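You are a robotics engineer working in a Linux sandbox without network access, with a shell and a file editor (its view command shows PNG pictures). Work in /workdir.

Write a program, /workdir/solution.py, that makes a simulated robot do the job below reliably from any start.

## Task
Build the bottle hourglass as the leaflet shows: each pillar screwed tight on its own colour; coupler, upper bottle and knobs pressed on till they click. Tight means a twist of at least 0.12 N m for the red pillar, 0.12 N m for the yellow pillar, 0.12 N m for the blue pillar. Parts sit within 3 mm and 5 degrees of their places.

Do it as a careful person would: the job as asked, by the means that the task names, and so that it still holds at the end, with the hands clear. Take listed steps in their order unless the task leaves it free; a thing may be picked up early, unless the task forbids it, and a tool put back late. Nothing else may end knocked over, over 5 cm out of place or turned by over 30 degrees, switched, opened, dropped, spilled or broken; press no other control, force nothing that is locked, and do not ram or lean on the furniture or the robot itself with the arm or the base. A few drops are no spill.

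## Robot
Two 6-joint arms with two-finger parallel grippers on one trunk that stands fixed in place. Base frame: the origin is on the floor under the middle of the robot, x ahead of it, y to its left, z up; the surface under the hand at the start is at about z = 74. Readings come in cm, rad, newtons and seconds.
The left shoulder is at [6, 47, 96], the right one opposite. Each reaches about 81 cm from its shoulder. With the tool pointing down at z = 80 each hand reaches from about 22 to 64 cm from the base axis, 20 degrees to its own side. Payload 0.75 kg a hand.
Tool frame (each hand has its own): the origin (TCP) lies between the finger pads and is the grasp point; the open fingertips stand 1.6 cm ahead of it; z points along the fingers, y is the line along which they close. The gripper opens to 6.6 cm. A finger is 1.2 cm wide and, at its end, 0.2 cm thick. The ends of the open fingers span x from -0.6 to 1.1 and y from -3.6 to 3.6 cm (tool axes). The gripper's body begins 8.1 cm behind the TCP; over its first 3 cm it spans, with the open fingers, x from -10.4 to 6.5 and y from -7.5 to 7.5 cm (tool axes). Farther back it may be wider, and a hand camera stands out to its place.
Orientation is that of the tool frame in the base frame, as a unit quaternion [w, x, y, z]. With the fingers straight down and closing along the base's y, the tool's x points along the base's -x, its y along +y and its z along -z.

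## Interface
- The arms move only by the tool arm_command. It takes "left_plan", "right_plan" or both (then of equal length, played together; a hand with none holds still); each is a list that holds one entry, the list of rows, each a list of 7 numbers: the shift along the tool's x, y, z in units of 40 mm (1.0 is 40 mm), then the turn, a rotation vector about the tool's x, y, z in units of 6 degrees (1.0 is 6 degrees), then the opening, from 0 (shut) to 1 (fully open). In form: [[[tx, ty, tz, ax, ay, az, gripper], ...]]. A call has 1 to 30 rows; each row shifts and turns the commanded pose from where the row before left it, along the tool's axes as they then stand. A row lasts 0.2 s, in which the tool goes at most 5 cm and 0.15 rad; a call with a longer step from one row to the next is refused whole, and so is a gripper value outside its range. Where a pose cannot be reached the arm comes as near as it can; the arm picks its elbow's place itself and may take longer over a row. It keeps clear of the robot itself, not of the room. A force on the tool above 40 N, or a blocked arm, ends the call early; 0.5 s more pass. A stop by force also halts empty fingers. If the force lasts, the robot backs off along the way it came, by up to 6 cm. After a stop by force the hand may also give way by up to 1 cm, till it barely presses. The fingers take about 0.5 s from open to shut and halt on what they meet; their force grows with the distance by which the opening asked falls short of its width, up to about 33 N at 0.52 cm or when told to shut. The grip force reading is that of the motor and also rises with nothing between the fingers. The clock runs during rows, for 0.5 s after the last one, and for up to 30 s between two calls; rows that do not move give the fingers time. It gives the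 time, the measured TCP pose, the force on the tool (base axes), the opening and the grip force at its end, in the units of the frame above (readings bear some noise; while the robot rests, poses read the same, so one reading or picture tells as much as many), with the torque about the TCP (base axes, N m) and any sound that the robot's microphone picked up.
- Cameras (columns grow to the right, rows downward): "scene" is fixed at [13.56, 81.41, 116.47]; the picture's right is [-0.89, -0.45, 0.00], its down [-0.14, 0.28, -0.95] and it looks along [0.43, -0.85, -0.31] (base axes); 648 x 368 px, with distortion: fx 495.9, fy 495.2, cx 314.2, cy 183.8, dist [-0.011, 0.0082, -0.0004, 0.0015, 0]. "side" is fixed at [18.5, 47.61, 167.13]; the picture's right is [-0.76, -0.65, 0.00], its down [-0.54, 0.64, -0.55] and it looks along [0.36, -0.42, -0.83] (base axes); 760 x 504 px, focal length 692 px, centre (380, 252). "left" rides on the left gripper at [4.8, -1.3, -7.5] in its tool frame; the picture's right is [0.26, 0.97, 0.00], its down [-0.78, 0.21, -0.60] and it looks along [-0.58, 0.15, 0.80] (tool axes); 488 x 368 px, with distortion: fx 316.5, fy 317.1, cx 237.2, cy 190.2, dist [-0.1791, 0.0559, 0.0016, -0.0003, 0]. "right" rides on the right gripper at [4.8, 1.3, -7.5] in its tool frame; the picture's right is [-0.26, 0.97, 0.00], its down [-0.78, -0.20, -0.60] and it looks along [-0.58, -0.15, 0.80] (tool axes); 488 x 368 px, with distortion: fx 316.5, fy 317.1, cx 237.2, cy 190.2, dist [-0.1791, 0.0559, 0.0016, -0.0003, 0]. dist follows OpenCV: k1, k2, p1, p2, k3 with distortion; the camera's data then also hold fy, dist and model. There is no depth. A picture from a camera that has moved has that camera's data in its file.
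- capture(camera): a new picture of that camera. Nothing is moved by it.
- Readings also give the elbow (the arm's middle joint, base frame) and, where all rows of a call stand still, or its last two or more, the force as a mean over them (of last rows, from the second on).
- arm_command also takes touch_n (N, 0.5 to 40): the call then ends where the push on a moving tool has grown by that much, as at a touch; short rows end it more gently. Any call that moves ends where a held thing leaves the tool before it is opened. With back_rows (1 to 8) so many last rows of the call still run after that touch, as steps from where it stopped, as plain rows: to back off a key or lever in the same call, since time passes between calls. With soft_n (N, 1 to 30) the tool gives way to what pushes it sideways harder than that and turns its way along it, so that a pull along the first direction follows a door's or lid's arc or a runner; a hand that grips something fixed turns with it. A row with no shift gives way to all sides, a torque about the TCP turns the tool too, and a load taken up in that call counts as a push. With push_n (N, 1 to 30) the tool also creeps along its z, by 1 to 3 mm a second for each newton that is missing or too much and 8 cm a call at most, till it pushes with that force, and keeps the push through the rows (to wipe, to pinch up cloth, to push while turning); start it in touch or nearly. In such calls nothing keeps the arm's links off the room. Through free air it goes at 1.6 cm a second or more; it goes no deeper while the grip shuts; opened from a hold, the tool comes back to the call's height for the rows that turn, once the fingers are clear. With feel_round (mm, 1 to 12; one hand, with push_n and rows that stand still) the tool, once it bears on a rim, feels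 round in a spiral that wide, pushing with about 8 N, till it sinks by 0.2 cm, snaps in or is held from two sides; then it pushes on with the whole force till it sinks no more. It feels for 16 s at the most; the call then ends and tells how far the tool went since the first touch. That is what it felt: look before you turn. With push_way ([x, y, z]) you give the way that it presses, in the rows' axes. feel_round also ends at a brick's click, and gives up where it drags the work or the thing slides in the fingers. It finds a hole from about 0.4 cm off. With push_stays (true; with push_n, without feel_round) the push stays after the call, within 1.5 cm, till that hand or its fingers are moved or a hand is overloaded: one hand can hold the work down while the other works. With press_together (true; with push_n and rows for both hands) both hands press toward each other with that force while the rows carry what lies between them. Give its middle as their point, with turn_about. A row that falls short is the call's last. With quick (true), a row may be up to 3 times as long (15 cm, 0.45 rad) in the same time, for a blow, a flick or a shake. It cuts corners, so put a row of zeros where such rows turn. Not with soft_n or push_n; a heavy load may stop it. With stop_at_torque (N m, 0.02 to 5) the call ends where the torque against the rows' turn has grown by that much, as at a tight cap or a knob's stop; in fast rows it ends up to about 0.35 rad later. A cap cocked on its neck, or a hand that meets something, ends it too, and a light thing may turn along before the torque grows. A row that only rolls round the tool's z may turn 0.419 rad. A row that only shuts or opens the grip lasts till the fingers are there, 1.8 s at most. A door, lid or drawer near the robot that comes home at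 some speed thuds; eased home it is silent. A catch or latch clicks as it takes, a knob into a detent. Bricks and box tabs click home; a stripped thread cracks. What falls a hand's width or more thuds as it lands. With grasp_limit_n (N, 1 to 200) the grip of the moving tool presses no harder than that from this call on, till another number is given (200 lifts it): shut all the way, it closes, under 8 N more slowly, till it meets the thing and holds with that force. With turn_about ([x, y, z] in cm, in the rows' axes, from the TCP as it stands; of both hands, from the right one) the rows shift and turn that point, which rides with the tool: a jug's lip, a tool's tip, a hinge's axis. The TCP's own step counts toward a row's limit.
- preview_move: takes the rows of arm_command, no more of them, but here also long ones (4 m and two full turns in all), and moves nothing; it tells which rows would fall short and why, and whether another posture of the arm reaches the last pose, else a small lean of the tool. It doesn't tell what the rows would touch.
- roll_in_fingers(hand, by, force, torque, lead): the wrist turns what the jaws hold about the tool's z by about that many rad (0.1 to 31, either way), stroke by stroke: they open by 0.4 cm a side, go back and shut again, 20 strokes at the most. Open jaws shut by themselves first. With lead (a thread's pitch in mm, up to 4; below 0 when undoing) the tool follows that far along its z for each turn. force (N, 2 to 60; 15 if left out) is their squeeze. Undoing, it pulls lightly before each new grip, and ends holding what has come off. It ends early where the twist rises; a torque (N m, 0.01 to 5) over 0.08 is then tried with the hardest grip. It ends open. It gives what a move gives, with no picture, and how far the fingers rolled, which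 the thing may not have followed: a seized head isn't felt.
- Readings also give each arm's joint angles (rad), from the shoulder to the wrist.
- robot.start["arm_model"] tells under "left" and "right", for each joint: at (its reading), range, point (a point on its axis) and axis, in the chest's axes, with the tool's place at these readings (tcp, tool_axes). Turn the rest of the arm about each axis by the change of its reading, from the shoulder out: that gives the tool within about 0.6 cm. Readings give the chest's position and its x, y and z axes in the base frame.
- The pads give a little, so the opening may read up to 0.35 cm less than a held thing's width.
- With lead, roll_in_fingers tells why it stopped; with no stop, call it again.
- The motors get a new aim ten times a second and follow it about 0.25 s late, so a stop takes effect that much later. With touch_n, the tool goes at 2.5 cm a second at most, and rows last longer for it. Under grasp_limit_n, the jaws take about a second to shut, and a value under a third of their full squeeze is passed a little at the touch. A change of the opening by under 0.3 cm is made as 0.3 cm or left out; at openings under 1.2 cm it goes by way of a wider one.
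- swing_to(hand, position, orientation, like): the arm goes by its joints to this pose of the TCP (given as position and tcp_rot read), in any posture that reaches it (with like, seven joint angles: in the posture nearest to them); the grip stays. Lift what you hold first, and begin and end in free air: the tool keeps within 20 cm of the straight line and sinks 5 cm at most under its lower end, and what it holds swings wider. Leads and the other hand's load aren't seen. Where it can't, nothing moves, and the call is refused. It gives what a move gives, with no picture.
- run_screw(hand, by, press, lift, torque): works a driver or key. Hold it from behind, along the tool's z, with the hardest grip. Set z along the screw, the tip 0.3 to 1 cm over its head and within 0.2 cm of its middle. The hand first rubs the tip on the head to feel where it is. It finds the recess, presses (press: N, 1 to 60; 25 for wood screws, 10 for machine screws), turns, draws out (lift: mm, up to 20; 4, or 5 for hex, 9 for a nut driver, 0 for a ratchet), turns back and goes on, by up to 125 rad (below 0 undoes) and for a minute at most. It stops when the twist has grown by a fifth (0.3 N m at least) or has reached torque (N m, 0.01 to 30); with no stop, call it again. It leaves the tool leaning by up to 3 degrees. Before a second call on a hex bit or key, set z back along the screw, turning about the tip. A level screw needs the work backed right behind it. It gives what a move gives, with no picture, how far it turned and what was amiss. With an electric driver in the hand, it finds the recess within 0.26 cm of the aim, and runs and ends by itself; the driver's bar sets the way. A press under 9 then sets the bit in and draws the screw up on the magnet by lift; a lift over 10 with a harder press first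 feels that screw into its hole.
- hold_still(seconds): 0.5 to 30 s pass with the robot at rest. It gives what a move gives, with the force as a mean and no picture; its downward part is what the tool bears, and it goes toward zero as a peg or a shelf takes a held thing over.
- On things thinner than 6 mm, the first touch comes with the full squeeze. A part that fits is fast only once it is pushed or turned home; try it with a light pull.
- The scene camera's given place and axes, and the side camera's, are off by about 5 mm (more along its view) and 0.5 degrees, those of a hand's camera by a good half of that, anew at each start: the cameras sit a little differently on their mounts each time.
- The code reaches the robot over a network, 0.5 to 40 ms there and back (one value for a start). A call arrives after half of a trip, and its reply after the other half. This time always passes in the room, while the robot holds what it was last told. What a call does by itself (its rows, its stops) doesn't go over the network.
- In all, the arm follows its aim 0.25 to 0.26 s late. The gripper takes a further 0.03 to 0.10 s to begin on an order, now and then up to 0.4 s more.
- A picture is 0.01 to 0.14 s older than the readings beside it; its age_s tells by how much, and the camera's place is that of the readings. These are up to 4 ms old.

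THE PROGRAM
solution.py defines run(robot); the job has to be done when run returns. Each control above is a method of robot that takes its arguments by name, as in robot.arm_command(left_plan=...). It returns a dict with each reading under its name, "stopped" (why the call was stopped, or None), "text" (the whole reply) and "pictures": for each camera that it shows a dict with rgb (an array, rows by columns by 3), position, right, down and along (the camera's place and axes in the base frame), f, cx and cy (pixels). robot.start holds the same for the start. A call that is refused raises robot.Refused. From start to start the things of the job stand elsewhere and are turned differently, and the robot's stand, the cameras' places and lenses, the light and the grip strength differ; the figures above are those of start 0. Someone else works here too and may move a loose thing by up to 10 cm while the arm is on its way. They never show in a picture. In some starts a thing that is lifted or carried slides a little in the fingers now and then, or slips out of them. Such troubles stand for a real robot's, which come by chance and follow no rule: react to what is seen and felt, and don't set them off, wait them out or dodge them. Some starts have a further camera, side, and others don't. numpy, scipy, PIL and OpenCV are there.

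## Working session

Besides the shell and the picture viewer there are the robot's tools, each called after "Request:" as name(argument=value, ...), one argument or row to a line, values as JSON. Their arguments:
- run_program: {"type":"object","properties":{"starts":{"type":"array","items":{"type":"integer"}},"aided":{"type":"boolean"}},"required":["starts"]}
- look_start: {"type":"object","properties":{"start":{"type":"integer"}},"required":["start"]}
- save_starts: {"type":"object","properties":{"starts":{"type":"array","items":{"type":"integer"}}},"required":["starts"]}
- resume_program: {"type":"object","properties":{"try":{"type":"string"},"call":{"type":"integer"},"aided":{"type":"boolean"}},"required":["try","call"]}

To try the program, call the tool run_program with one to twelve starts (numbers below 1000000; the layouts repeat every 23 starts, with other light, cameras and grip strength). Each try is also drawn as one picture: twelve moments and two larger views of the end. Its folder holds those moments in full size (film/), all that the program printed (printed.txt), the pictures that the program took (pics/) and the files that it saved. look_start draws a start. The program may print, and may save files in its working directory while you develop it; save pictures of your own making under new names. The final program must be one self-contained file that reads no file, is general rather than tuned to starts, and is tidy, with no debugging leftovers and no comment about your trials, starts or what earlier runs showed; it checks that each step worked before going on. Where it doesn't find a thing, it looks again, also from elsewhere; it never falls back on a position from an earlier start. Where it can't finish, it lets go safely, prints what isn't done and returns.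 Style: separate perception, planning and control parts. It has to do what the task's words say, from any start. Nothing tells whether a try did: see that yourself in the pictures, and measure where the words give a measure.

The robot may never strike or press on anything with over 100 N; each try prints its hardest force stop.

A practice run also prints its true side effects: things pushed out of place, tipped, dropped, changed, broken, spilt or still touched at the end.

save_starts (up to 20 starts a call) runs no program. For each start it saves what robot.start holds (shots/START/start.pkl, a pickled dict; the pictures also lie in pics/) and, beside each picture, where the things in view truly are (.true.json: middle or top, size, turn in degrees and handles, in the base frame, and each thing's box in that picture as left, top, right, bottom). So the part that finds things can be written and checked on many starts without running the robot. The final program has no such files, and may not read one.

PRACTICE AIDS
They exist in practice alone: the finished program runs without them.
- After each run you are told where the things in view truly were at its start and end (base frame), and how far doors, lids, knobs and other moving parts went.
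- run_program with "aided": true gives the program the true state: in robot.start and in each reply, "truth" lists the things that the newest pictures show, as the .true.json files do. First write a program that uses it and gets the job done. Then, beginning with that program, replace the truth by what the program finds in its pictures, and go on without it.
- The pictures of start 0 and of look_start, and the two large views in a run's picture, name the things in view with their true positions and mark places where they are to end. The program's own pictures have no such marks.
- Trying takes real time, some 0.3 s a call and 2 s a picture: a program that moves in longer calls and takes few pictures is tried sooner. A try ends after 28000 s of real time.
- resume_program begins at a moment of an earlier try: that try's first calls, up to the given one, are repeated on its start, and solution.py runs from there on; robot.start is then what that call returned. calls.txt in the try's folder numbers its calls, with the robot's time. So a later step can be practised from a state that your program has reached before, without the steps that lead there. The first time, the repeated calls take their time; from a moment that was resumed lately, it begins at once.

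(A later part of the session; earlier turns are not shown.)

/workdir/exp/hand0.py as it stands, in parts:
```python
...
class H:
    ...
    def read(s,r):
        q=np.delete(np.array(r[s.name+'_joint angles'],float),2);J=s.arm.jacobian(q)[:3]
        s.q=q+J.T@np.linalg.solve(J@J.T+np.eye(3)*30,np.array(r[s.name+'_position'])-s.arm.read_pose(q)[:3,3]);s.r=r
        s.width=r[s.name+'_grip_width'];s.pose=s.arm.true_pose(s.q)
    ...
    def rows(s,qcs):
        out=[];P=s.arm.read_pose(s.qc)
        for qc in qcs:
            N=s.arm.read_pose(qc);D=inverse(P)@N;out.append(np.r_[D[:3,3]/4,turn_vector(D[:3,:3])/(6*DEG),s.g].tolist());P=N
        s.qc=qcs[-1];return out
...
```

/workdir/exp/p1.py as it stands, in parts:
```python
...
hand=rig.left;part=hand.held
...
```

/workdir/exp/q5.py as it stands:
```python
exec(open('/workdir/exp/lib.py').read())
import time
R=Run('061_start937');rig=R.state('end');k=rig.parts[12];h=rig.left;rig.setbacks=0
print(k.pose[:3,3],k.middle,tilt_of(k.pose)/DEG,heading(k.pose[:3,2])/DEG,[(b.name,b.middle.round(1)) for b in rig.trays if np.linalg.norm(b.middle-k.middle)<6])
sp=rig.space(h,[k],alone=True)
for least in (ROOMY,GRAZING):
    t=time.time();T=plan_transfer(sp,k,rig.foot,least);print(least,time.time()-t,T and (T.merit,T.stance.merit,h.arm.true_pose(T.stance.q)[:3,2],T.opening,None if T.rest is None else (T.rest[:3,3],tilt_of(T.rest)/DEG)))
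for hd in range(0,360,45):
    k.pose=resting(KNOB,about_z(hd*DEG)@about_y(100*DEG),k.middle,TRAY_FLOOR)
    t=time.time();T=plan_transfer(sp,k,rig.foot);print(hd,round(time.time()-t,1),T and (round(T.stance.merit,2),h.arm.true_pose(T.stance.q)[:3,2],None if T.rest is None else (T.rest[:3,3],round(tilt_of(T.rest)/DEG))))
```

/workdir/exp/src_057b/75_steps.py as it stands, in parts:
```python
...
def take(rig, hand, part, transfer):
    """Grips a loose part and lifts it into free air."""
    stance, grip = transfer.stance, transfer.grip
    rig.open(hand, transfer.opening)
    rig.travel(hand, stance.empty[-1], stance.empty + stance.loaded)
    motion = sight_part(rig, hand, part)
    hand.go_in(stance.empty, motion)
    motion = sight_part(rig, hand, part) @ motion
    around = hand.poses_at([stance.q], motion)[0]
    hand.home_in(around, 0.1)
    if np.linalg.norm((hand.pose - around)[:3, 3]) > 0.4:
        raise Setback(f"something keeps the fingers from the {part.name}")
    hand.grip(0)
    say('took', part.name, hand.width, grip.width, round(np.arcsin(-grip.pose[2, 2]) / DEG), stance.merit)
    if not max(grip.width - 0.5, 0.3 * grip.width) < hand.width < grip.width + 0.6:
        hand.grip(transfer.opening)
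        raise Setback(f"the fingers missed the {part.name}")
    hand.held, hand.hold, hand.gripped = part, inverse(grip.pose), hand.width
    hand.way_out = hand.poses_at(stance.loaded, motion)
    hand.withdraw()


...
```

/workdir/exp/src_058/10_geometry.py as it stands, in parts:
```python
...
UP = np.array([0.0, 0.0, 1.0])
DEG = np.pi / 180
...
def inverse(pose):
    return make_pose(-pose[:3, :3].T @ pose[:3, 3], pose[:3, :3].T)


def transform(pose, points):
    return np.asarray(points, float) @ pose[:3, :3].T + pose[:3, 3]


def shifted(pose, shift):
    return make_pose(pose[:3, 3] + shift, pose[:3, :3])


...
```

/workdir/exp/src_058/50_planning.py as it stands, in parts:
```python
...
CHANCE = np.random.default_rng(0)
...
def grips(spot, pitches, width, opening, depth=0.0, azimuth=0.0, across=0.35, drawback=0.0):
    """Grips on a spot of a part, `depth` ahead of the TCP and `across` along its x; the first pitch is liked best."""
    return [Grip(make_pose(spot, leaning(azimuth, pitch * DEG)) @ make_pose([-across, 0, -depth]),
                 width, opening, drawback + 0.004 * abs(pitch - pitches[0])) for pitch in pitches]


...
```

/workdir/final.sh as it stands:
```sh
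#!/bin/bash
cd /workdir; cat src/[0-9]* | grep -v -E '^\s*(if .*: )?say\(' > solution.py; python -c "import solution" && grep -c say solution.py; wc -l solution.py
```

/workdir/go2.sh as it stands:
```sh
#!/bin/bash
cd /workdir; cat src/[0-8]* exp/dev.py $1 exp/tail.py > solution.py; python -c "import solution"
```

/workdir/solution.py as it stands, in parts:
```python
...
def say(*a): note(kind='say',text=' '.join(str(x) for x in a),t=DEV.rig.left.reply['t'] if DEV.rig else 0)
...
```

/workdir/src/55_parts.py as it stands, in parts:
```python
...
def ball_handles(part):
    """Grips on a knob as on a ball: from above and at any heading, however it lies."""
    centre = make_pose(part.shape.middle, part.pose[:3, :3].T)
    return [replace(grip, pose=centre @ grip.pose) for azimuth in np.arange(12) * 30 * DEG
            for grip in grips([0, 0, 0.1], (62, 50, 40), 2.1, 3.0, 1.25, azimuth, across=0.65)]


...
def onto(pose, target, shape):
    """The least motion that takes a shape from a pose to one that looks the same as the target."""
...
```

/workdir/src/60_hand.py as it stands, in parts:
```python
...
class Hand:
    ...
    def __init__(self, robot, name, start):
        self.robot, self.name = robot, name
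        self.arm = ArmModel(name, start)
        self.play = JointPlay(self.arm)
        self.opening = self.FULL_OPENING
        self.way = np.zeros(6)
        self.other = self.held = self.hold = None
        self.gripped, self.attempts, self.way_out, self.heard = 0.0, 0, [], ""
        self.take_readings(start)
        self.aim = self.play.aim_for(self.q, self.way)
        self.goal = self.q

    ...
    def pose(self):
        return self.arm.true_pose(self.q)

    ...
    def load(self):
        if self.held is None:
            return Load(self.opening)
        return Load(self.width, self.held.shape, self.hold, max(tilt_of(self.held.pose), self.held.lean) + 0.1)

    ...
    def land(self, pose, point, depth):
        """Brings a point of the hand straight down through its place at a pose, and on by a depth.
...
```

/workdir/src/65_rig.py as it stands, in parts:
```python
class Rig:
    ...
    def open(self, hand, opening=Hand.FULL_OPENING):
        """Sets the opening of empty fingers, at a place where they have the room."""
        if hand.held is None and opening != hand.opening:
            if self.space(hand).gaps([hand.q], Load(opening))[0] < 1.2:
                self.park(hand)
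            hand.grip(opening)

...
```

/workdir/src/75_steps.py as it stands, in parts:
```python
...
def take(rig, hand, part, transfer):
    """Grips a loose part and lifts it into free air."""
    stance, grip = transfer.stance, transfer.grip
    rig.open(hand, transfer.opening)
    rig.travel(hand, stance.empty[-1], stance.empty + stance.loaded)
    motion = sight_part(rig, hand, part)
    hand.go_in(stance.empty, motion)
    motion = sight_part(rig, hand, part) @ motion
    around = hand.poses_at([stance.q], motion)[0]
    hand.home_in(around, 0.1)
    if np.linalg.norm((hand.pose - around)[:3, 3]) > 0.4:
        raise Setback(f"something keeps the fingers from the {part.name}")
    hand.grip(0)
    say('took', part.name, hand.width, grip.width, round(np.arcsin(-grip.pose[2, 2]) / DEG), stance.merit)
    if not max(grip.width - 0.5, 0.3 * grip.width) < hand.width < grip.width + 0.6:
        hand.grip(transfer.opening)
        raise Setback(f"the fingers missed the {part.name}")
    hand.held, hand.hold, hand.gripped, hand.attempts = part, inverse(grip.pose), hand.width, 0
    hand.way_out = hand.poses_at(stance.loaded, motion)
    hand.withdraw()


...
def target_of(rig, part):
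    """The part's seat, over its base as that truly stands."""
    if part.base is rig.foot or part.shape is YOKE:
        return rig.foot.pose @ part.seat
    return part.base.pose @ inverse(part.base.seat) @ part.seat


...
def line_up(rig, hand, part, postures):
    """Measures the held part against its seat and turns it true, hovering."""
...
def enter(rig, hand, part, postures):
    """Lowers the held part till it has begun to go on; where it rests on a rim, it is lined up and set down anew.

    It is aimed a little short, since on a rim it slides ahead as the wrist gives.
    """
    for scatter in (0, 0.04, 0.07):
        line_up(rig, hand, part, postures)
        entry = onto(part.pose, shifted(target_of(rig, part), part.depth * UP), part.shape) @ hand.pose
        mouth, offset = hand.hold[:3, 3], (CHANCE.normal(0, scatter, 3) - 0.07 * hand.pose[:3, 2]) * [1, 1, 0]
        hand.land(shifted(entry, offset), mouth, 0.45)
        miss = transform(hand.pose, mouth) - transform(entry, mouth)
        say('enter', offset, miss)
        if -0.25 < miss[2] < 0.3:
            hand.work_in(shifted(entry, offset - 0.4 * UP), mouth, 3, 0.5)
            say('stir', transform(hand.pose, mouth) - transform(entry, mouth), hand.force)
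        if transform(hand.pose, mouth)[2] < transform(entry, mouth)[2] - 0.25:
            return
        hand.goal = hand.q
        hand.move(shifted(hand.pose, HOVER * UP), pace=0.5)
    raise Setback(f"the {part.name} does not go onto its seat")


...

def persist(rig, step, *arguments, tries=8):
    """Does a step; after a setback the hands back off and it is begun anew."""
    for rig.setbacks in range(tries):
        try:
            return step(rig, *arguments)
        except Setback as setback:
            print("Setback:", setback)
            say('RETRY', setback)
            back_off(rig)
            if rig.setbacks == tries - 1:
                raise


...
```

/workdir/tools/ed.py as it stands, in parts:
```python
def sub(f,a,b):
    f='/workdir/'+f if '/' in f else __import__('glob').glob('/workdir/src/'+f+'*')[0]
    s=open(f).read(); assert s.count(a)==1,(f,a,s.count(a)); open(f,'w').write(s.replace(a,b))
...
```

View /workdir/v/a.png

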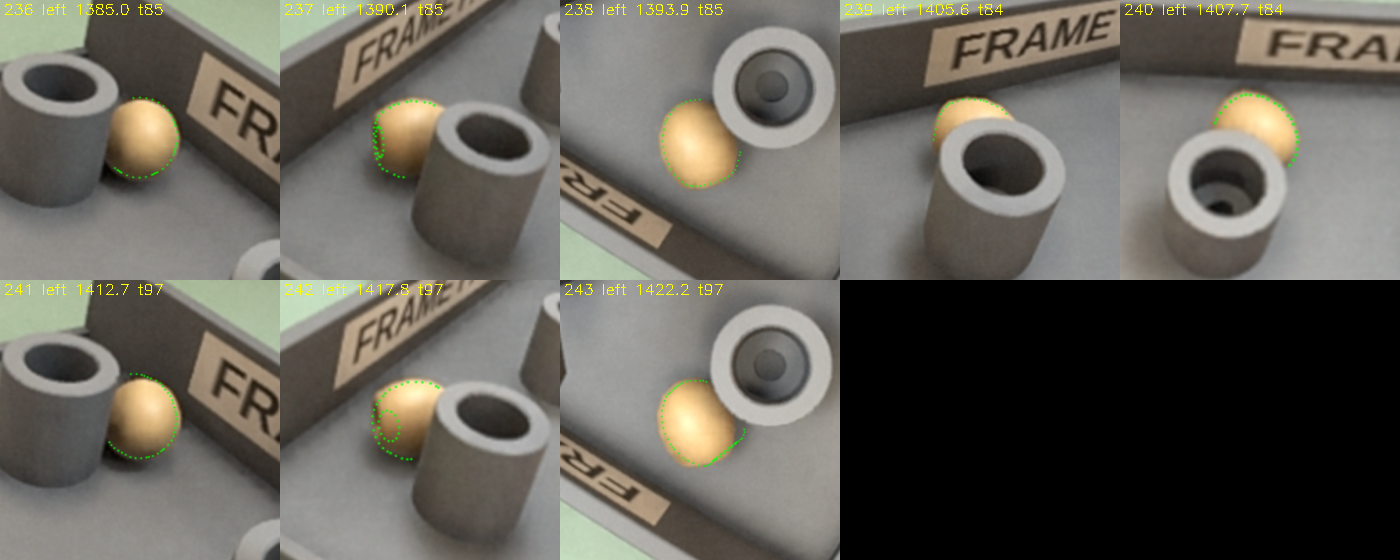

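```bash
cd /workdir; python - <<'E'
exec(open('/workdir/tools/ed.py').read())
sub('55','''for azimuth in np.arange(12) * 30 * DEG
            for grip in grips([0, 0, 0.1], (62, 50, 40), 2.1, 3.0, 1.25, azimuth, across=0.65)]''','''for azimuth in np.arange(18) * 20 * DEG
            for grip in grips([0, 0, 0.15], (68, 56, 42), 2.1, 3.0, 1.35, azimuth, across=0.75)]''')
sub('75','''    It is aimed a little short, since on a rim it slides ahead as the wrist gives.
    """
    for scatter in (0, 0.04, 0.07):
        line_up(rig, hand, part, postures)
        entry = onto(part.pose, shifted(target_of(rig, part), part.depth * UP), part.shape) @ hand.pose
        mouth, offset = hand.hold[:3, 3], (CHANCE.normal(0, scatter, 3) - 0.07 * hand.pose[:3, 2]) * [1, 1, 0]
        hand.land(shifted(entry, offset), mouth, 0.45)
        miss = transform(hand.pose, mouth) - transform(entry, mouth)
''','''    It is aimed a little short, since on a rim it slides ahead as the wrist gives, and against the sideways drift
    of the landings before.
    """
    for scatter in (0, 0.03, 0.06):
        line_up(rig, hand, part, postures)
        entry = onto(part.pose, shifted(target_of(rig, part), part.depth * UP), part.shape) @ hand.pose
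        ahead, aside = hand.pose[:3, 2], hand.pose[:3, 1]
        drift = np.clip(sum(hand.drifts) / (len(hand.drifts) + 1), -0.1, 0.1)
        mouth, offset = hand.hold[:3, 3], (CHANCE.normal(0, scatter, 3) - 0.07 * ahead - drift * aside) * [1, 1, 0]
        hand.land(shifted(entry, offset), mouth, 0.45)
        miss = transform(hand.pose, mouth) - transform(entry, mouth)
        hand.drifts.append((miss - offset) @ aside)
''')
sub('75','''    hand.held, hand.hold, hand.gripped, hand.attempts = part, inverse(grip.pose), hand.width, 0
''','''    hand.held, hand.hold, hand.gripped = part, inverse(grip.pose), hand.width
    hand.attempts, hand.drifts = 0, []
''')
sub('60','''        self.gripped, self.attempts, self.way_out, self.heard = 0.0, 0, [], ""
''','''        self.gripped, self.attempts, self.drifts = 0.0, 0, []
        self.way_out, self.heard = [], ""
''')
sub('75','tries=8):','tries=12):')
E
python exp/q5.py; cat src/40_survey.py
```

```text
[67.53 32.34 75.69] [66.71 31.54 75.8 ] 84.40626727051263 -135.71617176258704 [('stand', array([64.4, 32.6, 76.1]))]
0.08 3.5664448738098145 (np.float64(0.13328589096612192), np.float64(0.27457178193224385), array([ 0.4 ,  0.02, -0.92]), 4.0, (array([31.85, 19.  , 74.99]), np.float64(84.40626727051263)))
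-0.15 4.467383146286011 (np.float64(0.13328589096612192), np.float64(0.27457178193224385), array([ 0.4 ,  0.02, -0.92]), 4.0, (array([31.85, 19.  , 74.99]), np.float64(84.40626727051263)))
0 2.9 (np.float64(0.31), array([ 0.28,  0.11, -0.95]), (array([31.86, 19.  , 75.26]), 100))
45 3.1 (np.float64(0.25), array([ 0.39, -0.01, -0.92]), (array([31.86, 19.  , 75.26]), 100))
90 3.2 (np.float64(0.08), array([ 0.38, -0.29, -0.88]), (array([31.86, 19.  , 75.26]), 100))
135 3.0 (np.float64(0.05), array([ 0.54,  0.03, -0.84]), (array([31.86, 19.  , 75.26]), 100))
180 3.2 (np.float64(0.18), array([ 0.44,  0.01, -0.9 ]), (array([31.86, 19.  , 75.26]), 100))
225 2.3 None
270 2.5 None
315 3.0 (np.float64(0.0), array([ 0.41, -0.52, -0.75]), (array([31.86, 19.  , 75.26]), 100))


LIKELY, SURE = 0.42, 0.57


def resting(shape, rotation, spot, floor):
    """The pose of a shape that rests on a floor with its middle over a spot."""
    middle = rotation[:, 2] * shape.height / 2
    return make_pose([spot[0] - middle[0], spot[1] - middle[1], floor - (shape.points @ rotation[2]).min()], rotation)


def floor_under(spot, things):
    on_tray = any(np.all(np.abs(transform(inverse(body.pose), [*spot[:2], TABLE])[:2]) < TRAY.corners[2])
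                  for body in things if body.name == "tray floor")
    return TRAY_FLOOR if on_tray else TABLE


def nearest_pictures(pictures, points, count):
    """The pictures that show some of the points, the fullest and nearest first."""
    def worth(picture):
        share = sample(picture.free_view(), picture.project(points)[None], cv2.INTER_NEAREST).mean()
        return share / np.linalg.norm(picture.camera[:3, 3] - points.mean(0)) ** 2

    return [picture for picture in sorted(pictures, key=worth, reverse=True)[:count] if worth(picture) > 0]


def sweep(pictures, shape, rotations, area, step=0.25, tile=8.0):
    """Tries a resting shape all over an area; gives the best score, spot and rotation of each patch."""
    if not rotations:
        return []
    ticks = np.arange(step / 2, tile, step) - tile / 2
    shifts = np.stack(np.meshgrid(ticks, ticks), axis=-1).reshape(-1, 2)
    found = []
    for centre in itertools.product(*[np.arange(low + tile / 2, high + tile / 2, tile) for low, high in area]):
        corners = at_height(centre + circle(max(tile / 2, shape.radius), 8), TRAY_FLOOR + shape.height / 2)
        chosen = nearest_pictures(pictures, corners, 3)
        scores = np.zeros((len(rotations), len(shifts)))
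        for score, rotation in zip(scores, rotations):
            body, counts = Body("trial", shape, resting(shape, rotation, centre, TABLE + 0.3 * (shape is not TRAY))), 20
            for picture in chosen:
                edges = picture.outline(body, 5)
                edges = edges.where(np.linspace(0, len(edges.points) - 1, 40).astype(int))
                pixels, normals = picture.trace(edges)
                slopes = picture.project(edges.points + np.eye(2, 3)[:, None]) - pixels
                spots = pixels[:, None] + shifts @ slopes.transpose(1, 0, 2)
                free = sample(picture.free_view(), spots, cv2.INTER_NEAREST)
                score += np.sum(picture.fits(edges, normals, spots) * free, axis=0)
                counts = counts + free.sum(0)
            score /= counts
        best = scores.max(0).reshape(len(ticks), -1).astype(np.float32)
        for k in np.flatnonzero((best == cv2.dilate(best, np.ones((7, 7)))) & (best > 0.15)):
            found.append((best.flat[k], centre + shifts[k], rotations[scores[:, k].argmax()]))
    return sorted(found, key=lambda trial: -trial[0])


def settle(pictures, body, things, spread, reach=6):
    """Fits a body to the pictures that show it best, and gives the share of its edges found."""
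    chosen = [copy.copy(picture) for picture in nearest_pictures(pictures, transform(body.pose, body.shape.points[::3]), 4)]
    guess = Guess([body], np.array(spread))
    Fit(chosen, [guess], things).run(reach)
    return share_found(guess)


def overlaps(body, things):
    """Whether a body takes up the room of any of the things; it may stand in the stands."""
    for other in things:
        if other.name == "stand":
            continue
        for a, b in ((body, other), (other, body)):
            points = transform(inverse(b.pose) @ a.pose, a.shape.points)
            inside = b.shape.distance(points)
            if isinstance(b.shape, Lathe) and b.shape.height < 4:
                inside = np.maximum(np.hypot(*points[:, :2].T) - b.shape.radius,
                                    np.abs(points[:, 2] - b.shape.height / 2) - b.shape.height / 2)
            if inside.min() < -0.15 and np.mean(inside < 0.1) > 0.1 or np.linalg.norm(a.middle - b.middle) < 0.8:
                return True
    return False


def standing_turns(shape):
    return [about_z(angle * DEG) for angle in range(0, 360 // shape.symmetry, 8)]


def lying_turns(shape):
    """The ways in which a turned part can lie; the lower cup tips over its peg onto its rim."""
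    count, tilt = 12 if shape.height < 4 else 3 * int(shape.height) + 6, 23 if shape is LOWER_CUP else 90
    return [about_z(k * 2 * np.pi / count) @ about_y(tilt * DEG) for k in range(count) if isinstance(shape, Lathe)]


def candidates(pictures, shape, rotations, area, things, count):
    """The likeliest resting bodies of a shape that are not among the things, each with its score."""
    found, stilts = [], 0.9 * (shape is YOKE)
    for _, spot, rotation in sweep(pictures, shape, rotations, area):
        body = Body("", shape, resting(shape, rotation, spot, floor_under(spot, things) + stilts))
        if len(found) < count and not overlaps(body, things + [other for _, other in found]):
            found.append((settle(pictures, body, things, [0.4, 0.4, 0.03 + stilts, 0.005, 0.005, 0.07]), body))
    return [(score, body) for score, body in found if not overlaps(body, things)]


def find_tray(pictures, side, things):
    """The fittings of the tray on one side, or none if the pictures do not show it."""
    turns, spread = [about_z(angle * DEG) for angle in range(-21, 22, 3)], np.array([0.5, 0.5, 0.03, 0.002, 0.002, 0.05])
    best = SURE, None
    for _, spot, rotation in sweep(pictures, TRAY, turns, [(46, 62), sorted((8 * side, 40 * side))], 0.5)[:3]:
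        tray = Body("tray", TRAY, resting(TRAY, rotation, spot, TABLE))
        score = [settle(pictures, tray, things, spread) for _ in range(2)][-1]
        best = max(best, (score, tray.pose), key=lambda trial: trial[0])
    if best[1] is None:
        return []
    fittings = [Body(body.name, body.shape, best[1] @ body.pose) for body in TRAY_FITTINGS[side]]
    Fit([copy.copy(picture) for picture in pictures], [Guess(fittings, spread)], things).run(12)
    return fittings


def colour_cast(pictures, floor):
    """A camera's gains for red, green and blue, from the grey floor of a tray."""
    points = transform(floor.pose, floor.shape.points)
    colours = np.vstack([sample(picture.rgb, picture.project(points)[None])[0, picture.shows(points)] + 1 for picture in pictures])
    return np.median(colours / colours[:, 1:2], axis=0)


def find_parts(pictures, parts, area, things):
    """Gives parts the poses that together explain the pictures best; those not found get None."""
    choices = []
    for shape in dict.fromkeys(part.shape for part in parts):
        alike = [part for part in parts if part.shape is shape]
        found = candidates(pictures, shape, standing_turns(shape), area, things, 2 * len(alike) + 2)
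        if sum(score > SURE for score, _ in found) < len(alike):
            found += candidates(pictures, shape, lying_turns(shape), area, things, len(alike) + 2)
        found = [(score - LIKELY, body) for score, body in found if score > LIKELY]
        choices.append((alike, list(itertools.combinations(found + [(0, None)] * len(alike), len(alike)))))
    plans = [(0, [])]
    clash = functools.cache(lambda a, b: a is not None and b is not None and overlaps(a, [b]))
    for _, options in choices:
        plans = [(total + sum(score for score, _ in option), bodies + [body for _, body in option])
                 for total, bodies in plans for option in options]
        plans = [plan for plan in plans if not any(clash(*pair) for pair in itertools.combinations(plan[1], 2))]
        plans = sorted(plans, key=lambda plan: -plan[0])[:60]
    for part, body in zip([part for alike, _ in choices for part in alike], plans[0][1]):
        part.pose = None if body is None else body.pose


def axis_by_hole(pictures, knob, things):
    """The knob's axis for which the pictures best show a dark spot at its hole; it is the longer the darker that is."""
    axes = unit(np.random.default_rng(0).normal(size=(900, 3)))
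    mouths, darkness = knob.middle - axes * KNOB.height / 2, np.zeros(len(axes))
    for picture in pictures:
        facing = np.sum(unit(mouths - picture.camera[:3, 3]) * axes, axis=1)
        seen = (facing > 0.35) & picture.shows(mouths, opaque(things))
        if seen.any():
            brightness = np.log(sample(cv2.blur(picture.rgb.sum(2), (3, 3)), picture.project(mouths)[None])[0] + 20)
            darkness += seen * facing * (np.median(brightness[seen]) - brightness - 0.45)
    return unit(np.exp(10 * (darkness - darkness.max())) @ axes) * max(darkness.max(), 0.01)


def examine(pictures, part, things):
    """Fits a loose part to close pictures, trying a small one every way up; gives the share of its edges found."""
    shape, floor, cameras = part.shape, floor_under(part.middle, things), 1.7 * Fit.CAMERA_SPREAD
    others = [body for body in things if body is not part]
    Fit(pictures, [Guess([part], np.array([0.5, 0.5, 0.15, 0.05, 0.05, 0.05]))], others, cameras).run()
    turns, axis = [np.eye(3), about_y(np.pi), *lying_turns(shape)] * (shape in (KNOB, COLLAR, COUPLER, LOWER_CUP)), np.zeros(3)
    if shape is KNOB:
        axis = axis_by_hole(pictures, part, others)
        turns += [aligning(UP, unit(unit(axis) + rise * UP)) for rise in (0, 0.3, -0.3)]
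    poses = [part.pose] + [resting(shape, rotation, part.middle, floor) for rotation in turns]
    trials = [Guess([Body(part.name, shape, pose)], np.array([0.2, 0.2, 0.1, 0.15, 0.15, 0.15])) for pose in poses]
    for guess in trials:
        copies = [copy.copy(picture) for picture in pictures]
        for reach in (6, 1):
            Fit(copies, [guess], others).run(reach)
    best = max(trials, key=lambda guess: np.sum(guess.support - 0.45) + 10 * axis @ guess.bodies[0].pose[:3, 2])
    part.pose = best.bodies[0].pose
    if shape is COLLAR and part.pose[2, 2] < 0:
        part.pose = turned_about(part.pose, part.middle, turn(np.pi * part.pose[:3, 0]))
    if tilt_of(part.pose) < (15 if shape is KNOB else 4) * DEG:
        part.pose = turned_about(part.pose, part.middle, aligning(part.pose[:3, 2], UP))
    return share_found(best)
```

```bash
cd /workdir; cat > exp/q6.py <<'E'
import sys,pickle,glob,re,numpy as np
np.set_printoptions(precision=1,suppress=True,linewidth=200)
n=0
for d in sorted(glob.glob('/workdir/runs/05[5-9]*')+glob.glob('/workdir/runs/06*')):
    try: f=open(d+'/log.pkl','rb')
    except: continue
    n+=1;took=None;rows=[]
    while True:
        try: e=pickle.load(f)
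        except EOFError: break
        if e['kind'] in('rows','swing'):
            rows.append(e)
            if 'thud' in str(e['r'].get('heard')) or e['r']['stopped']: print('   ',d[-12:],e['r']['t'],e['h'],e['pose'][:3,3],e['r'].get('heard'),e['r']['stopped'],'| took',took)
        if e['kind']=='say':
            if e['text'].startswith('took'): took=(e['t'],e['text'][5:22])
            if 'SETBACK' in e['text'] and 'slipped' in e['text']: print(d[-12:],e['t'],e['text'],took)
print(n)
E
python exp/q6.py
```

```text
    055_start107 697.2 right [35.6  5.3 90.4] None stopped in row 27 (right hand): the force on the tool passed its limit at 40 N (the readings are from after the stop); the commanded pose is now the measured one | took (680.8, 'lower cup 0.45 0.')
    056_start117 1075.3 right [34.9 -1.  91.7] thud None | took (1065.0, 'coupler 2.67 2.6 ')
    056_start123 609.9 right [33.7  3.7 92.8] None stopped in row 24 (right hand): the force on the tool passed its limit at 40 N (the readings are from after the stop); the commanded pose is now the measured one | took (593.4, 'lower cup 0.42 0.')
    056_start134 656.5 right [29.9  2.5 93.6] None stopped in row 24 (right hand): the force on the tool passed its limit at 41 N (the readings are from after the stop); the commanded pose is now the measured one | took (637.0, 'lower cup 0.24 0.')
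    057_start248 644.0 right [34.5  3.9 90. ] None stopped in row 26 (right hand): the force on the tool passed its limit at 40 N (the readings are from after the stop); the commanded pose is now the measured one | took (623.4, 'lower cup 0.41 0.')
    057_start250 670.5 right [35.1  4.9 90.7] None stopped in row 26 (right hand): the force on the tool passed its limit at 40 N (the readings are from after the stop); the commanded pose is now the measured one | took (655.7, 'lower cup 0.43 0.')
    058_start476 1248.2 right [ 27.2  -7.3 109.3] snap stopped (right hand): the force on the tool passed its limit at 73 N (the readings are from after the stop) (hand on the other arm); the commanded pose is now the measured one | took (1235.0, 'knob on the yello')
    058_start476 1286.9 left [32.3 17.9 98.7] None stopped (left hand): the force on the tool passed its limit at 55 N (the readings are from after the stop); the commanded pose is now the measured one | took (1235.0, 'knob on the yello')
    058_start476 1292.1 left [35.  15.6 98.2] None stopped (left hand): the force on the tool passed its limit at 52 N (the readings are from after the stop); the commanded pose is now the measured one | took (1235.0, 'knob on the yello')
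    058_start476 1295.2 left [35.3 16.  98.2] None stopped (left hand): the force on the tool passed its limit at 40 N (the readings are from after the stop); the commanded pose is now the measured one | took (1235.0, 'knob on the yello')
    058_start476 1297.9 left [35.  15.8 98.1] None stopped (left hand): the force on the tool passed its limit at 52 N (the readings are from after the stop); the commanded pose is now the measured one | took (1235.0, 'knob on the yello')
    058_start476 1300.5 left [34.7 15.4 98.3] None stopped (left hand): the force on the tool passed its limit at 54 N (the readings are from after the stop); the commanded pose is now the measured one | took (1235.0, 'knob on the yello')
060_start711 835.9 SETBACK the sand bottle slipped out of the fingers (833.8, 'sand bottle 1.8 1')
    060_start711 835.9 right [ 53.5 -17.7  85.6] None stopped in row 5 (right hand): the held thing left the tool; the commanded pose is now the measured one | took (833.8, 'sand bottle 1.8 1')
061_start937 1128.9 SETBACK the yoke slipped out of the fingers (1121.1, 'yoke 2.13 2.1 65 ')
    061_start937 1128.9 left [ 48.3  25.4 103.3] None stopped in row 6 (left hand): the held thing left the tool; the commanded pose is now the measured one | took (1121.1, 'yoke 2.13 2.1 65 ')
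58
```

```bash
cd /workdir; ./final.sh; python -m pyflakes solution.py 2>&1 | head; awk 'length>130' solution.py | wc -l;  awk 'length>120' solution.py | wc -l; cat src/10* src/20* src/28*
```

```text
0
2644 solution.py
python3.13: No module named pyflakes
7
34

# ======================================================================================
# Geometry
# ======================================================================================

UP = np.array([0.0, 0.0, 1.0])
DEG = np.pi / 180


def unit(v):
    v = np.asarray(v, float)
    return v / (np.linalg.norm(v, axis=-1, keepdims=True) + 1e-12)


def turn(rotation_vector):
    return cv2.Rodrigues(np.asarray(rotation_vector, float))[0]


def turn_vector(matrix):
    return Rotation.from_matrix(matrix).as_rotvec()


def about_y(angle):
    c, s = np.cos(angle), np.sin(angle)
    return np.array([[c, 0, s], [0, 1, 0], [-s, 0, c]])


def about_z(angle):
    c, s = np.cos(angle), np.sin(angle)
    return np.array([[c, -s, 0], [s, c, 0], [0, 0, 1]])


def make_pose(position=(0, 0, 0), rotation=np.eye(3)):
    pose = np.eye(4)
    pose[:3, :3], pose[:3, 3] = rotation, position
    return pose


def small_pose(change):
    """The pose of a shift and a rotation vector, six numbers."""
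    return make_pose(change[:3], turn(change[3:6]))


def inverse(pose):
    return make_pose(-pose[:3, :3].T @ pose[:3, 3], pose[:3, :3].T)


def transform(pose, points):
    return np.asarray(points, float) @ pose[:3, :3].T + pose[:3, 3]


def shifted(pose, shift):
    return make_pose(pose[:3, 3] + shift, pose[:3, :3])


def nudged(pose, change):
    """Shifts a pose and turns it about its own origin, both along the outer axes."""
    return make_pose(pose[:3, 3] + change[:3], turn(change[3:6]) @ pose[:3, :3])


def difference(pose, reference):
    """The change that nudges the reference onto the pose."""
    return np.r_[pose[:3, 3] - reference[:3, 3], turn_vector(pose[:3, :3] @ reference[:3, :3].T)]


def turned_about(pose, point, rotation):
    return make_pose(point + rotation @ (pose[:3, 3] - point), rotation @ pose[:3, :3])


def aligning(source, target):
    """The least rotation that takes one unit vector to another."""
    axis = np.cross(source, target)
    if np.linalg.norm(axis) < 1e-6 and source @ target < 0:
        return turn(np.pi * unit(np.cross(source, [0.6, 0.8, 0.1])))
    return turn(unit(axis) * np.arctan2(np.linalg.norm(axis), source @ target))


def heading(vector):
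    return np.arctan2(vector[1], vector[0])


def level(angle):
    return np.array([np.cos(angle), np.sin(angle), 0.0])


def wrapped(angle, period=2 * np.pi):
    return (angle + period / 2) % period - period / 2


def tilt_of(pose):
    return np.arccos(np.clip(pose[2, 2], -1, 1))


def leaning(azimuth, pitch):
    """The turn of a hand that points along an azimuth, pitched down, with its camera below."""
    return about_z(azimuth) @ about_y(np.pi / 2 + pitch)



# ======================================================================================
# Models
# ======================================================================================

LEFT, RIGHT = 1, -1
TABLE = 74.0
TRAY_FLOOR = 74.6
PILLAR_CIRCLE = 5.6
PILLAR_COLOURS = ("red", "yellow", "blue")


def along_polyline(corners, spacing):
    """Points about evenly spread along a chain of corners."""
    corners = np.asarray(corners, float)
    return np.vstack([np.linspace(a, b, int(np.linalg.norm(b - a) / spacing) + 1, endpoint=False)
                      for a, b in zip(corners, corners[1:])] + [corners[-1:]])


def circle(radius, count, centre=(0, 0)):
    angles = np.arange(count) * 2 * np.pi / count
    return np.c_[np.cos(angles), np.sin(angles)] * radius + centre


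def rectangle(x0, x1, y0, y1):
    return np.array([(x0, y0), (x1, y0), (x1, y1), (x0, y1)], float)


def at_height(points, height):
    return np.c_[points, np.full(len(points), height)]


class Outline:
    """The signed distance to polygons in a plane, read from a table."""

    CELL = 0.03

    def __init__(self, *polygons):
        self.low, self.high = polygons[0].min(0) - 1.5, polygons[0].max(0) + 1.5
        mask = np.zeros(((self.high - self.low) / self.CELL + 2).astype(int)[::-1], np.uint8)
        cv2.fillPoly(mask, [np.round((p - self.low) / self.CELL).astype(np.int32) for p in polygons], 1)
        self.table = self.CELL * (cv2.distanceTransform(1 - mask, cv2.DIST_L2, 0)
                                  - cv2.distanceTransform(mask, cv2.DIST_L2, 0))

    def distance(self, u, v):
        near_u, near_v = np.clip(u, self.low[0], self.high[0]), np.clip(v, self.low[1], self.high[1])
        rows, columns = (near_v - self.low[1]) / self.CELL + 0.5, (near_u - self.low[0]) / self.CELL + 0.5
        return self.table[rows.astype(int), columns.astype(int)] + np.hypot(u - near_u, v - near_v)


class Convex:
    """The convex hull of some corners; given a spacing, it bears points on its faces and closer ones on its edges."""

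    def __init__(self, corners, spacing=None):
        self.points = corners = np.asarray(corners, float)
        self.looks, self.clear, self.middle = [self], False, corners.mean(0)
        hull = ConvexHull(corners)
        self.planes = np.unique(hull.equations.round(4), axis=0)
        if spacing:
            shares = np.array([(a, b, 24 - a - b) for a in range(25) for b in range(25 - a)]) / 24
            dense = np.vstack([shares @ corners[face] for face in hull.simplices])
            normals = self.planes[:, :3]
            touching = np.abs(dense @ normals.T + self.planes[:, 3]) < 0.002
            on_edge = np.sum((touching @ (normals @ normals.T < 0.9)) & touching, axis=1) > 0
            for points, gap in ((dense[on_edge], 0.45 * spacing), (dense, 0.8 * spacing)):
                for point in points:
                    if np.linalg.norm(self.points - point, axis=1).min() > gap:
                        self.points = np.vstack([self.points, point])

    def distance(self, points):
        return (points @ self.planes[:, :3].T + self.planes[:, 3]).max(-1)


def box(xs, ys, zs, spacing=None):
    return Convex(list(itertools.product(xs, ys, zs)), spacing)


class Lathe:
    """A turned shape. Its profile lists radius, height and the material from there to the next."""

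    symmetry = 48

    def __init__(self, *profile, showing=()):
        self.profile = np.array([corner[:2] for corner in profile], float)
        self.materials = [corner[2] for corner in profile]
        self.radius, self.height = self.profile.max(0)
        self.middle = UP * self.height / 2
        self.looks, self.clear = [self, *showing], "glass" in self.materials
        self.outline = Outline(np.vstack([self.profile, self.profile[:1], self.profile[:1] * [-1, 1],
                                          self.profile[::-1] * [-1, 1], self.profile[:1] * [-1, 1]]))
        self.points = np.vstack([at_height(circle(r, int(r * 7) + 4), z)
                                 for r, z in along_polyline(self.profile, 1.0)])

    def distance(self, points):
        return self.outline.distance(np.hypot(points[..., 0], points[..., 1]), points[..., 2])


class Plate:
    """A flat shape with round holes, each as radius and centre, and round spots of other materials."""

    def __init__(self, corners, height, material, symmetry=1, holes=(), spots=(), showing=()):
        self.corners, self.height, self.material, self.symmetry = corners, height, material, symmetry
        self.holes, self.spots, self.looks, self.clear = list(holes), list(spots), [self, *showing], False
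        self.radius, self.middle = np.linalg.norm(corners, axis=1).max(), UP * height / 2
        self.outline = Outline(corners, *[circle(r, 24, centre) for r, centre in holes])
        rim = along_polyline(np.vstack([corners, corners[:1]]), 1.0)
        self.points = np.vstack([at_height(rim, 0), at_height(rim, height)])

    def distance(self, points):
        across = self.outline.distance(points[..., 0], points[..., 1])
        return np.maximum(across, np.abs(points[..., 2] - self.height / 2) - self.height / 2)


def tube(outer, inner, height, material, base=0.0):
    return Lathe((inner, base, material), (outer, base, material), (outer, height, material), (inner, height, material))


def flipped(profile):
    """The profile of a turned shape that stands on its head."""
    height = max(z for _, z, _ in profile)
    return [(r, height - z, below[2]) for (r, z, _), below in zip(profile, profile[-1:] + profile[:-1])][::-1]


def pillar_shape(colour):
    return Lathe((0, 0, "brass"), (0.28, 0, "brass"), (0.38, 0.87, "wood"), (0.89, 0.87, "wood"),
                 (0.89, 1.68, "wood"), (0.61, 2.25, "wood"), (0.69, 4.25, colour), (0.7, 6.87, "wood"),
                 (0.72, 10, "wood"), (0.64, 15.05, "wood"), (1.13, 16.03, colour), (1.13, 18.5, "wood"),
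                 (0.8, 19.07, "wood"), (0.8, 19.89, "wood"), (0.38, 19.89, "brass"), (0.38, 22.62, "brass"),
                 (0, 22.7, "brass"))


def yoke_shape():
    half = np.array([(0.94, 1.63), (1.25, 1.43), (2.4, 1.1), (6.2, 1.1), (6.8, 0.55)])
    arm = at_height(np.vstack([half * [1, -1], half[:0:-1]]), 0)
    corners = np.vstack([arm @ about_z(k * 120 * DEG).T for k in range(3)])[:, :2]
    return Plate(corners, 1.0, "wood", 3, [(0.75, (0, 0))] + [(0.43, centre) for centre in PILLAR_SPOTS])


PILLAR_SPOTS = circle(PILLAR_CIRCLE, 3)
FOOT = Plate(circle(7.8, 90), 2.2, "wood", 1, [(0.7, (0, 0))] + [(0.38, centre) for centre in PILLAR_SPOTS],
             [(1.455, centre, colour) for centre, colour in zip(PILLAR_SPOTS, PILLAR_COLOURS)])
PILLARS = {colour: pillar_shape(colour) for colour in PILLAR_COLOURS}
YOKE = yoke_shape()
CUP_PROFILE = [(0, 0, "beech"), (0.59, 0, "beech"), (0.68, 0.12, "beech"), (0.68, 0.92, "cork"), (2.68, 0.92, "cork"),
               (2.68, 2.22, "cork"), (2.28, 2.22, "cork"), (2.28, 1.22, "cork"), (0, 1.22, "cork")]
BOTTLE_PROFILE = [(0, 0, "glass"), (1.95, 0, "glass"), (2.19, 0.25, "glass"), (2.19, 5.16, "glass"), (1.8, 6.1, "glass"),
                  (1.27, 6.8, "glass"), (0.92, 7.25, "glass"), (0.92, 9, "glass"), (0, 9, "glass")]
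LOWER_CUP, UPPER_CUP = Lathe(*CUP_PROFILE), Lathe(*flipped(CUP_PROFILE))
SAND_BOTTLE = Lathe(*BOTTLE_PROFILE, showing=[tube(1.93, 0, 4.18, "sand", 0.6)])
EMPTY_BOTTLE = Lathe(*flipped(BOTTLE_PROFILE), showing=[tube(2.25, 2.19, 5.0, "tape", 4.3)])
COUPLER = Lathe((0, 1.4, "brass"), (0.97, 1.4, "black"), (0.97, 0, "black"), (1.27, 0, "black"), (1.39, 0.12, "black"),
                (1.39, 2.19, "brass"), (1.39, 2.61, "black"), (1.39, 2.88, "black"), (1.27, 3.0, "black"),
                (0.97, 3.0, "black"), (0.97, 1.6, "brass"), (0, 1.6, "brass"))
CAGE = tube(3.5, 0, 23.5, "air")
COLLAR = tube(0.96, 0.48, 0.8, "brass")
KNOB = Lathe((0, 1.2, "hole"), (0.42, 1.2, "hole"), (0.42, 0, "beech"), (0.63, 0, "beech"), (0.77, 0.08, "beech"),
             (1.01, 0.5, "beech"), (1.09, 1.0, "beech"), (1.01, 1.5, "beech"), (0.77, 1.93, "beech"),
             (0.42, 2.21, "beech"), (0, 2.31, "beech"))


@dataclass(eq=False)
class Body:
    """A shape with its pose, as far as it is known."""

    name: str
    shape: object
    pose: np.ndarray = None

    @property
    def middle(self):
        return transform(self.pose, self.shape.middle)


def tray_fittings(stands):
    """The floor, walls and stands of a tray, as bodies placed in its frame; a stand has two radii, a height and a spot."""
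    x, y = TRAY.corners[2]
    rims = [Plate(rectangle(*rim), TRAY.height, "grey") for rim in ((-x, 0.43 - x, -y, y), (-x, x, -y, 0.43 - y), (-x, x, y - 0.43, y))]
    return ([Body("tray floor", box((-x, x), (-y, y), (0, 0.6), 1.2), np.eye(4))]
            + [Body("tray wall", shape, np.eye(4)) for shape in (TRAY_BACK, *rims)]
            + [Body("stand", tube(*sizes, "grey"), make_pose([*spot, 0.6])) for *sizes, spot in stands])


TRAY_BACK = Plate(rectangle(14.65, 15.08, -12.95, 12.95), 4.13, "grey")
TRAY = Plate(rectangle(-15.08, 15.08, -12.95, 12.95), 1.05, "grey", showing=[TRAY_BACK])
TRAY_FITTINGS = {
    LEFT: tray_fittings([(0.36, 0, height, (x, y)) for x, height in ((-11.57, 1.1), (-6.27, 0.7)) for y in (1, 5.2, 9.4)]
                        + [(1.5, 0.92, 2.96, (9.43, y)) for y in (-8, 0, 8)]
                        + [(1.16, 0, 0.86, (-2.6, -5.4)), (0.62, 0, 1.6, (-2.6, -5.4))]),
    RIGHT: tray_fittings([(1.78, 1.0, 1.48, (8.8, -6.9)), (1.76, 0.75, 0.9, (-9.4, 7.4))])}
PLATFORM = box((-40, 18), (-70, 70), (0, 84))
ROOM = [Body("robot platform", PLATFORM, np.eye(4)), Body("leaflet", box((73.5, 100), (-70, 70), (0, 103)), np.eye(4)),
        *(Body("shoulder", box((-6, 6), (-6, 6), (0, 104)), make_pose([6, y, 0])) for y in (47, -47))]


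class Gripper:
    """The hull of a hand in its tool frame: convex pieces, and points on them with their padding."""

    FINGER = ((1.47, -0.12, 0.85, 0.0, 0.2), (-3.6, -1.9, 1.85, 0.44, 2.25),
              (-5.1, -2.58, 2.7, 0.57, 2.5), (-6.0, -1.85, 1.9, 0.65, 2.3), (-7.5, -1.85, 1.85, 0.0, 2.3))
    CAMERA_MIDDLE, CAMERA_AXES = (5.26, -1.42, -8.14), ((0.26, 0.97, 0), (-0.78, 0.21, -0.6), (-0.58, 0.15, 0.8))

    def __init__(self, side):
        self.side = side
        levels = [np.array([(x, y, z) for x in (x0, x1) for y in (y0, y1)]) for z, x0, x1, y0, y1 in self.FINGER]
        stretches = (np.vstack(levels[:2]), 0.5), (np.vstack(levels[1:4]), 0.8), (np.vstack(levels[3:]), 1.3)
        self.fingers = [(Convex(corners * [1, way, 1], spacing), way)
                        for corners, spacing in stretches for way in (1, -1)]
        camera = box(*[(-0.78, 0.78)] * 3).points @ self.CAMERA_AXES + self.CAMERA_MIDDLE
        stalk = box((1.6, 2), (-1.9, -0.3), (-10, -7.6)).points
        self.housing = [box((-1.65, 1.65), (-7.6, 7.6), (-9.9, -7.5), 1.6),
                        Convex(np.vstack([camera, stalk]) * [1, side, 1], 1.3),
                        box((-10.5, -4), (-2.3, 2.3), (-14.2, -9.2), 1.6),
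                        box((-3.8, 2.9), (-3, 3), (-22, -8.7), 3)]
        self.housing_points = np.vstack([shape.points for shape in self.housing])

    def pieces(self, opening):
        """The convex pieces, each with its place in the tool frame."""
        return ([(shape, np.array([0, way * opening / 2, 0])) for shape, way in self.fingers]
                + [(shape, np.zeros(3)) for shape in self.housing])

    def cloud(self, opening):
        pieces = self.pieces(opening)
        padding = [np.full(len(shape.points), 0.2 * (shape in self.housing)) for shape, _ in pieces]
        return np.vstack([shape.points + place for shape, place in pieces]), np.concatenate(padding)


# Each material's colours, from pale to deep, as log(red / green) and log(blue / green), and their scatter.
COLOURS = {"red": ((0.5, -0.05), (1.6, -0.45), 0.18), "yellow": ((0.04, -0.35), (0.33, -1.95), 0.14),
           "blue": ((-0.03, 0.3), (-0.35, 0.8), 0.16), "wood": ((0.14, -0.1), (0.55, -0.5), 0.11),
           "brass": ((0.03, -0.22), (0.39, -1.4), 0.15), "cork": ((0.21, -0.33), (0.48, -0.85), 0.09),
           "sand": ((0.42, -0.35), (0.83, -1.7), 0.14), "beech": ((0.11, -0.28), (0.33, -0.5), 0.08),
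           "black": ((0.0, -0.02), (0.17, -0.21), 0.12), "grey": ((-0.13, 0.11), (0.08, -0.08), 0.09),
           "tape": ((0.02, -0.06), (0.17, -0.24), 0.08)}
# By how much, at least, the log of the brightness lies under that of the picture's brighter quarter.
DARKNESS = {"black": 0.55}
DULL, SHINY = ("wood", "black", "glass"), ("brass",)
```

```bash
cd /workdir; cat > final.sh <<'E'
#!/bin/bash
cd /workdir; cat src/[0-9]* | grep -v -E '^\s*(if .*: )?say\(' | python -c "
import sys,re
s=re.sub(r'\n{4,}','\n\n\n',sys.stdin.read()); sys.stdout.write(s)" > solution.py; python -c "import solution" && grep -c 'say(' solution.py; wc -l solution.py
E
./final.sh; cat > tools/lint.py <<'E'
import ast,re,collections
s=open('/workdir/solution.py').read();T=ast.parse(s)
loads=collections.Counter(n.id for n in ast.walk(T) if isinstance(n,ast.Name) and isinstance(n.ctx,ast.Load))
attrs=collections.Counter(n.attr for n in ast.walk(T) if isinstance(n,ast.Attribute) and isinstance(n.ctx,ast.Load))
for n in ast.walk(T):
    if isinstance(n,(ast.Import,ast.ImportFrom)):
        for a in n.names:
            if not loads[(a.asname or a.name)]: print('unused import',a.name)
    if isinstance(n,(ast.FunctionDef,ast.ClassDef)) and not n.name.startswith('__') and not loads[n.name]+attrs[n.name]: print('unused def',n.name)
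    if isinstance(n,ast.Attribute) and isinstance(n.ctx,ast.Store) and not attrs[n.attr]: print('unused attr',n.attr,n.lineno)
    if isinstance(n,ast.FunctionDef):
        L={m.id for m in ast.walk(n) if isinstance(m,ast.Name) and isinstance(m.ctx,ast.Load)}
        for m in ast.walk(n):
            if isinstance(m,ast.Name) and isinstance(m.ctx,ast.Store) and m.id not in L and m.id!='_': print('unused var',n.name,m.id)
        for a in n.args.args:
            if a.arg not in L and a.arg!='self': print('unused arg',n.name,a.arg)
for n in T.body+[m for c in T.body if isinstance(c,ast.ClassDef) for m in c.body]:
    if isinstance(n,ast.Assign):
        for m in ast.walk(n.targets[0]):
            if isinstance(m,ast.Name) and not loads[m.id]+attrs[m.id]: print('unused const',m.id)
import builtins
defined={n.id for n in ast.walk(T) if isinstance(n,ast.Name) and isinstance(n.ctx,ast.Store)}|{n.name for n in ast.walk(T) if isinstance(n,(ast.FunctionDef,ast.ClassDef,ast.ExceptHandler))}|{a.arg for a in ast.walk(T) if isinstance(a,ast.arg)}|{(a.asname or a.name) for a in ast.walk(T) if isinstance(a,ast.alias)}|set(dir(builtins))
print('undefined',set(loads)-defined)
L=s.split('\n')
for n in T.body:
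    if isinstance(n,(ast.FunctionDef,ast.ClassDef)):
        k=min([n.lineno]+[d.lineno for d in n.decorator_list])-1
        if L[k-1] or L[k-2]: print('blank before',n.name)
        if n.end_lineno+1<len(L) and (L[n.end_lineno] or L[n.end_lineno+1]): print('blank after',n.name)
for i,l in enumerate(L):
    if len(l)>120: print(i+1,l)
E
python tools/lint.py
```

```text
0
2642 solution.py
unused var sweep score
unused var sweep score
unused var sweep score
unused var links wrist
undefined set()
blank after Gripper
blank before ArmModel
blank before Edges
blank before Setback
263 BOTTLE_PROFILE = [(0, 0, "glass"), (1.95, 0, "glass"), (2.19, 0.25, "glass"), (2.19, 5.16, "glass"), (1.8, 6.1, "glass"),
292     """The floor, walls and stands of a tray, as bodies placed in its frame; a stand has two radii, a height and a spot."""
294     rims = [Plate(rectangle(*rim), TRAY.height, "grey") for rim in ((-x, 0.43 - x, -y, y), (-x, x, -y, 0.43 - y), (-x, x, y - 0.43, y))]
303     LEFT: tray_fittings([(0.36, 0, height, (x, y)) for x, height in ((-11.57, 1.1), (-6.27, 0.7)) for y in (1, 5.2, 9.4)]
436                      or PLATFORM.distance(transform(self.read_pose(q), self.gripper.housing_points)).min() > spare - 0.6))
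442         """The postures along straight lines from q through poses; None marks where they end or the wrist whips round."""
528         return Edges(transform(pose, self.points), transform(pose, self.ahead), transform(pose, self.inside), self.materials)
556                                        -outward * normals[k, 0] - normals[k, 1] * UP, material).where(abs(cosine) < 0.97))
664         return pixels, normals * np.where(np.sum(normals * (self.project(edges.inside) - pixels), axis=1) > 0, -1, 1)[:, None]
669         across = slopes[..., 0] * (1.7 * x * x - 0.7) + slopes[..., 1] * (1.7 * x * y) + slopes[..., 2] * (1.7 * y * y - 0.7)
857                 guess = Guess([Body("foot", FOOT, pose)] + [Body(part.name, part.shape, pose @ part.seat) for part in parts], STILL)
990     chosen = [copy.copy(picture) for picture in nearest_pictures(pictures, transform(body.pose, body.shape.points[::3]), 4)]
1034     turns, spread = [about_z(angle * DEG) for angle in range(-21, 22, 3)], np.array([0.5, 0.5, 0.03, 0.002, 0.002, 0.05])
1050     colours = np.vstack([sample(picture.rgb, picture.project(points)[None])[0, picture.shows(points)] + 1 for picture in pictures])
1093     turns, axis = [np.eye(3), about_y(np.pi), *lying_turns(shape)] * (shape in (KNOB, COLLAR, COUPLER, LOWER_CUP)), np.zeros(3)
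1364     return grips([0, 0, height], (0, 20, -20, 40, -40, 52, -52, 62, -62, 72, -72, 85, -85), width, min(width + 1.4, 6.6), depth)
1396     empty = add("empty bottle", EMPTY_BOTTLE, 11.84, coupler, RIGHT, holds, handles(5.4, 4.2, 0.6), 1.4, force=FIRM_PUSH, clicks=True)
1439     if np.linalg.norm(change[:3]) > 0.8 or np.linalg.norm(change[3:]) > 0.12 or arm.line(way[-1], poses[::-1], 0.3) is None:
1452             stance = best_stance(space, part.shape, pose, grip, lift, opening, gaps_of_frame(foot) * int(on_frame), least)
1454                 found.append(Transfer(0.5 * stance.merit - grip.drawback + 0.1 * (opening - grip.opening), grip, stance, opening))
1519         stance = best[0] < 0.3 - 0.05 * rank and best_stance(space, speck, body.pose, grip, 0, opening, gaps_of_frame(foot))
1539                 if line and space.gaps(line, Load(0)).min() > GRAZING and any(transfers(space, part, shifted(part.pose, shift), foot)):
1573             views.append(((seen + 0.05) ** 2 / np.linalg.norm(eye - target) * np.cos(elevation * DEG), heading(eye - target), q))
1586     costs = 0.3 * (np.maximum(reach - 53, 0) ** 2 + np.maximum(4 - room, 0) ** 2 + np.maximum(32 - cells[..., 0], 0) ** 2
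1743             self.follow([p for a, b in zip(stops, stops[1:]) for p in np.linspace(a, b, int(np.abs(b - a).max() / 0.06) + 2)[1:]], 4.0)
1748             self.call(self.robot.swing_to, hand=self.name, position=pose[:3, 3].tolist(), like=np.insert(aim, 2, 0).tolist(),
1849         self.move(*[turned_about(pose, spot, turn(stir * sway * side)) for side in (-1, 1, 0)], pace=0.5, force=-force * UP)
1911         return Space(hand.arm, ROOM + self.unseen + things + ([] if alone else hand.other.bodies()), 0.25 * min(self.setbacks, 3))
1945         q = nearest_view(self.space(hand, alone=True), np.array(target, float), distance, swerve, elevation, roll, hand.load)
1969     """Looks at the foot from several sides, which tells where it is and how the arm errs; gives the sightings' count."""
2110     trials = [Guess([Body(part.name, part.shape, shifted(turned_about(start, pinch, turn(axes[:, 1] * angle * DEG)), slide * down))],
2253         hand = min(rig.hands, key=lambda hand: (hand.held is not None, np.linalg.norm(hand.arm.shoulder - rig.foot.middle)))
2462         if share_found(guess) > 0.42 and np.linalg.norm(off[:2, 3]) < 0.3 and off[2, 3] < leeway and tilt_of(off) < 4 * DEG:
2483         if press(hand, home, hand.hold[:3, 3], part.force, part.clicks) and part.shape in (COUPLER, EMPTY_BOTTLE, UPPER_CUP):
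```

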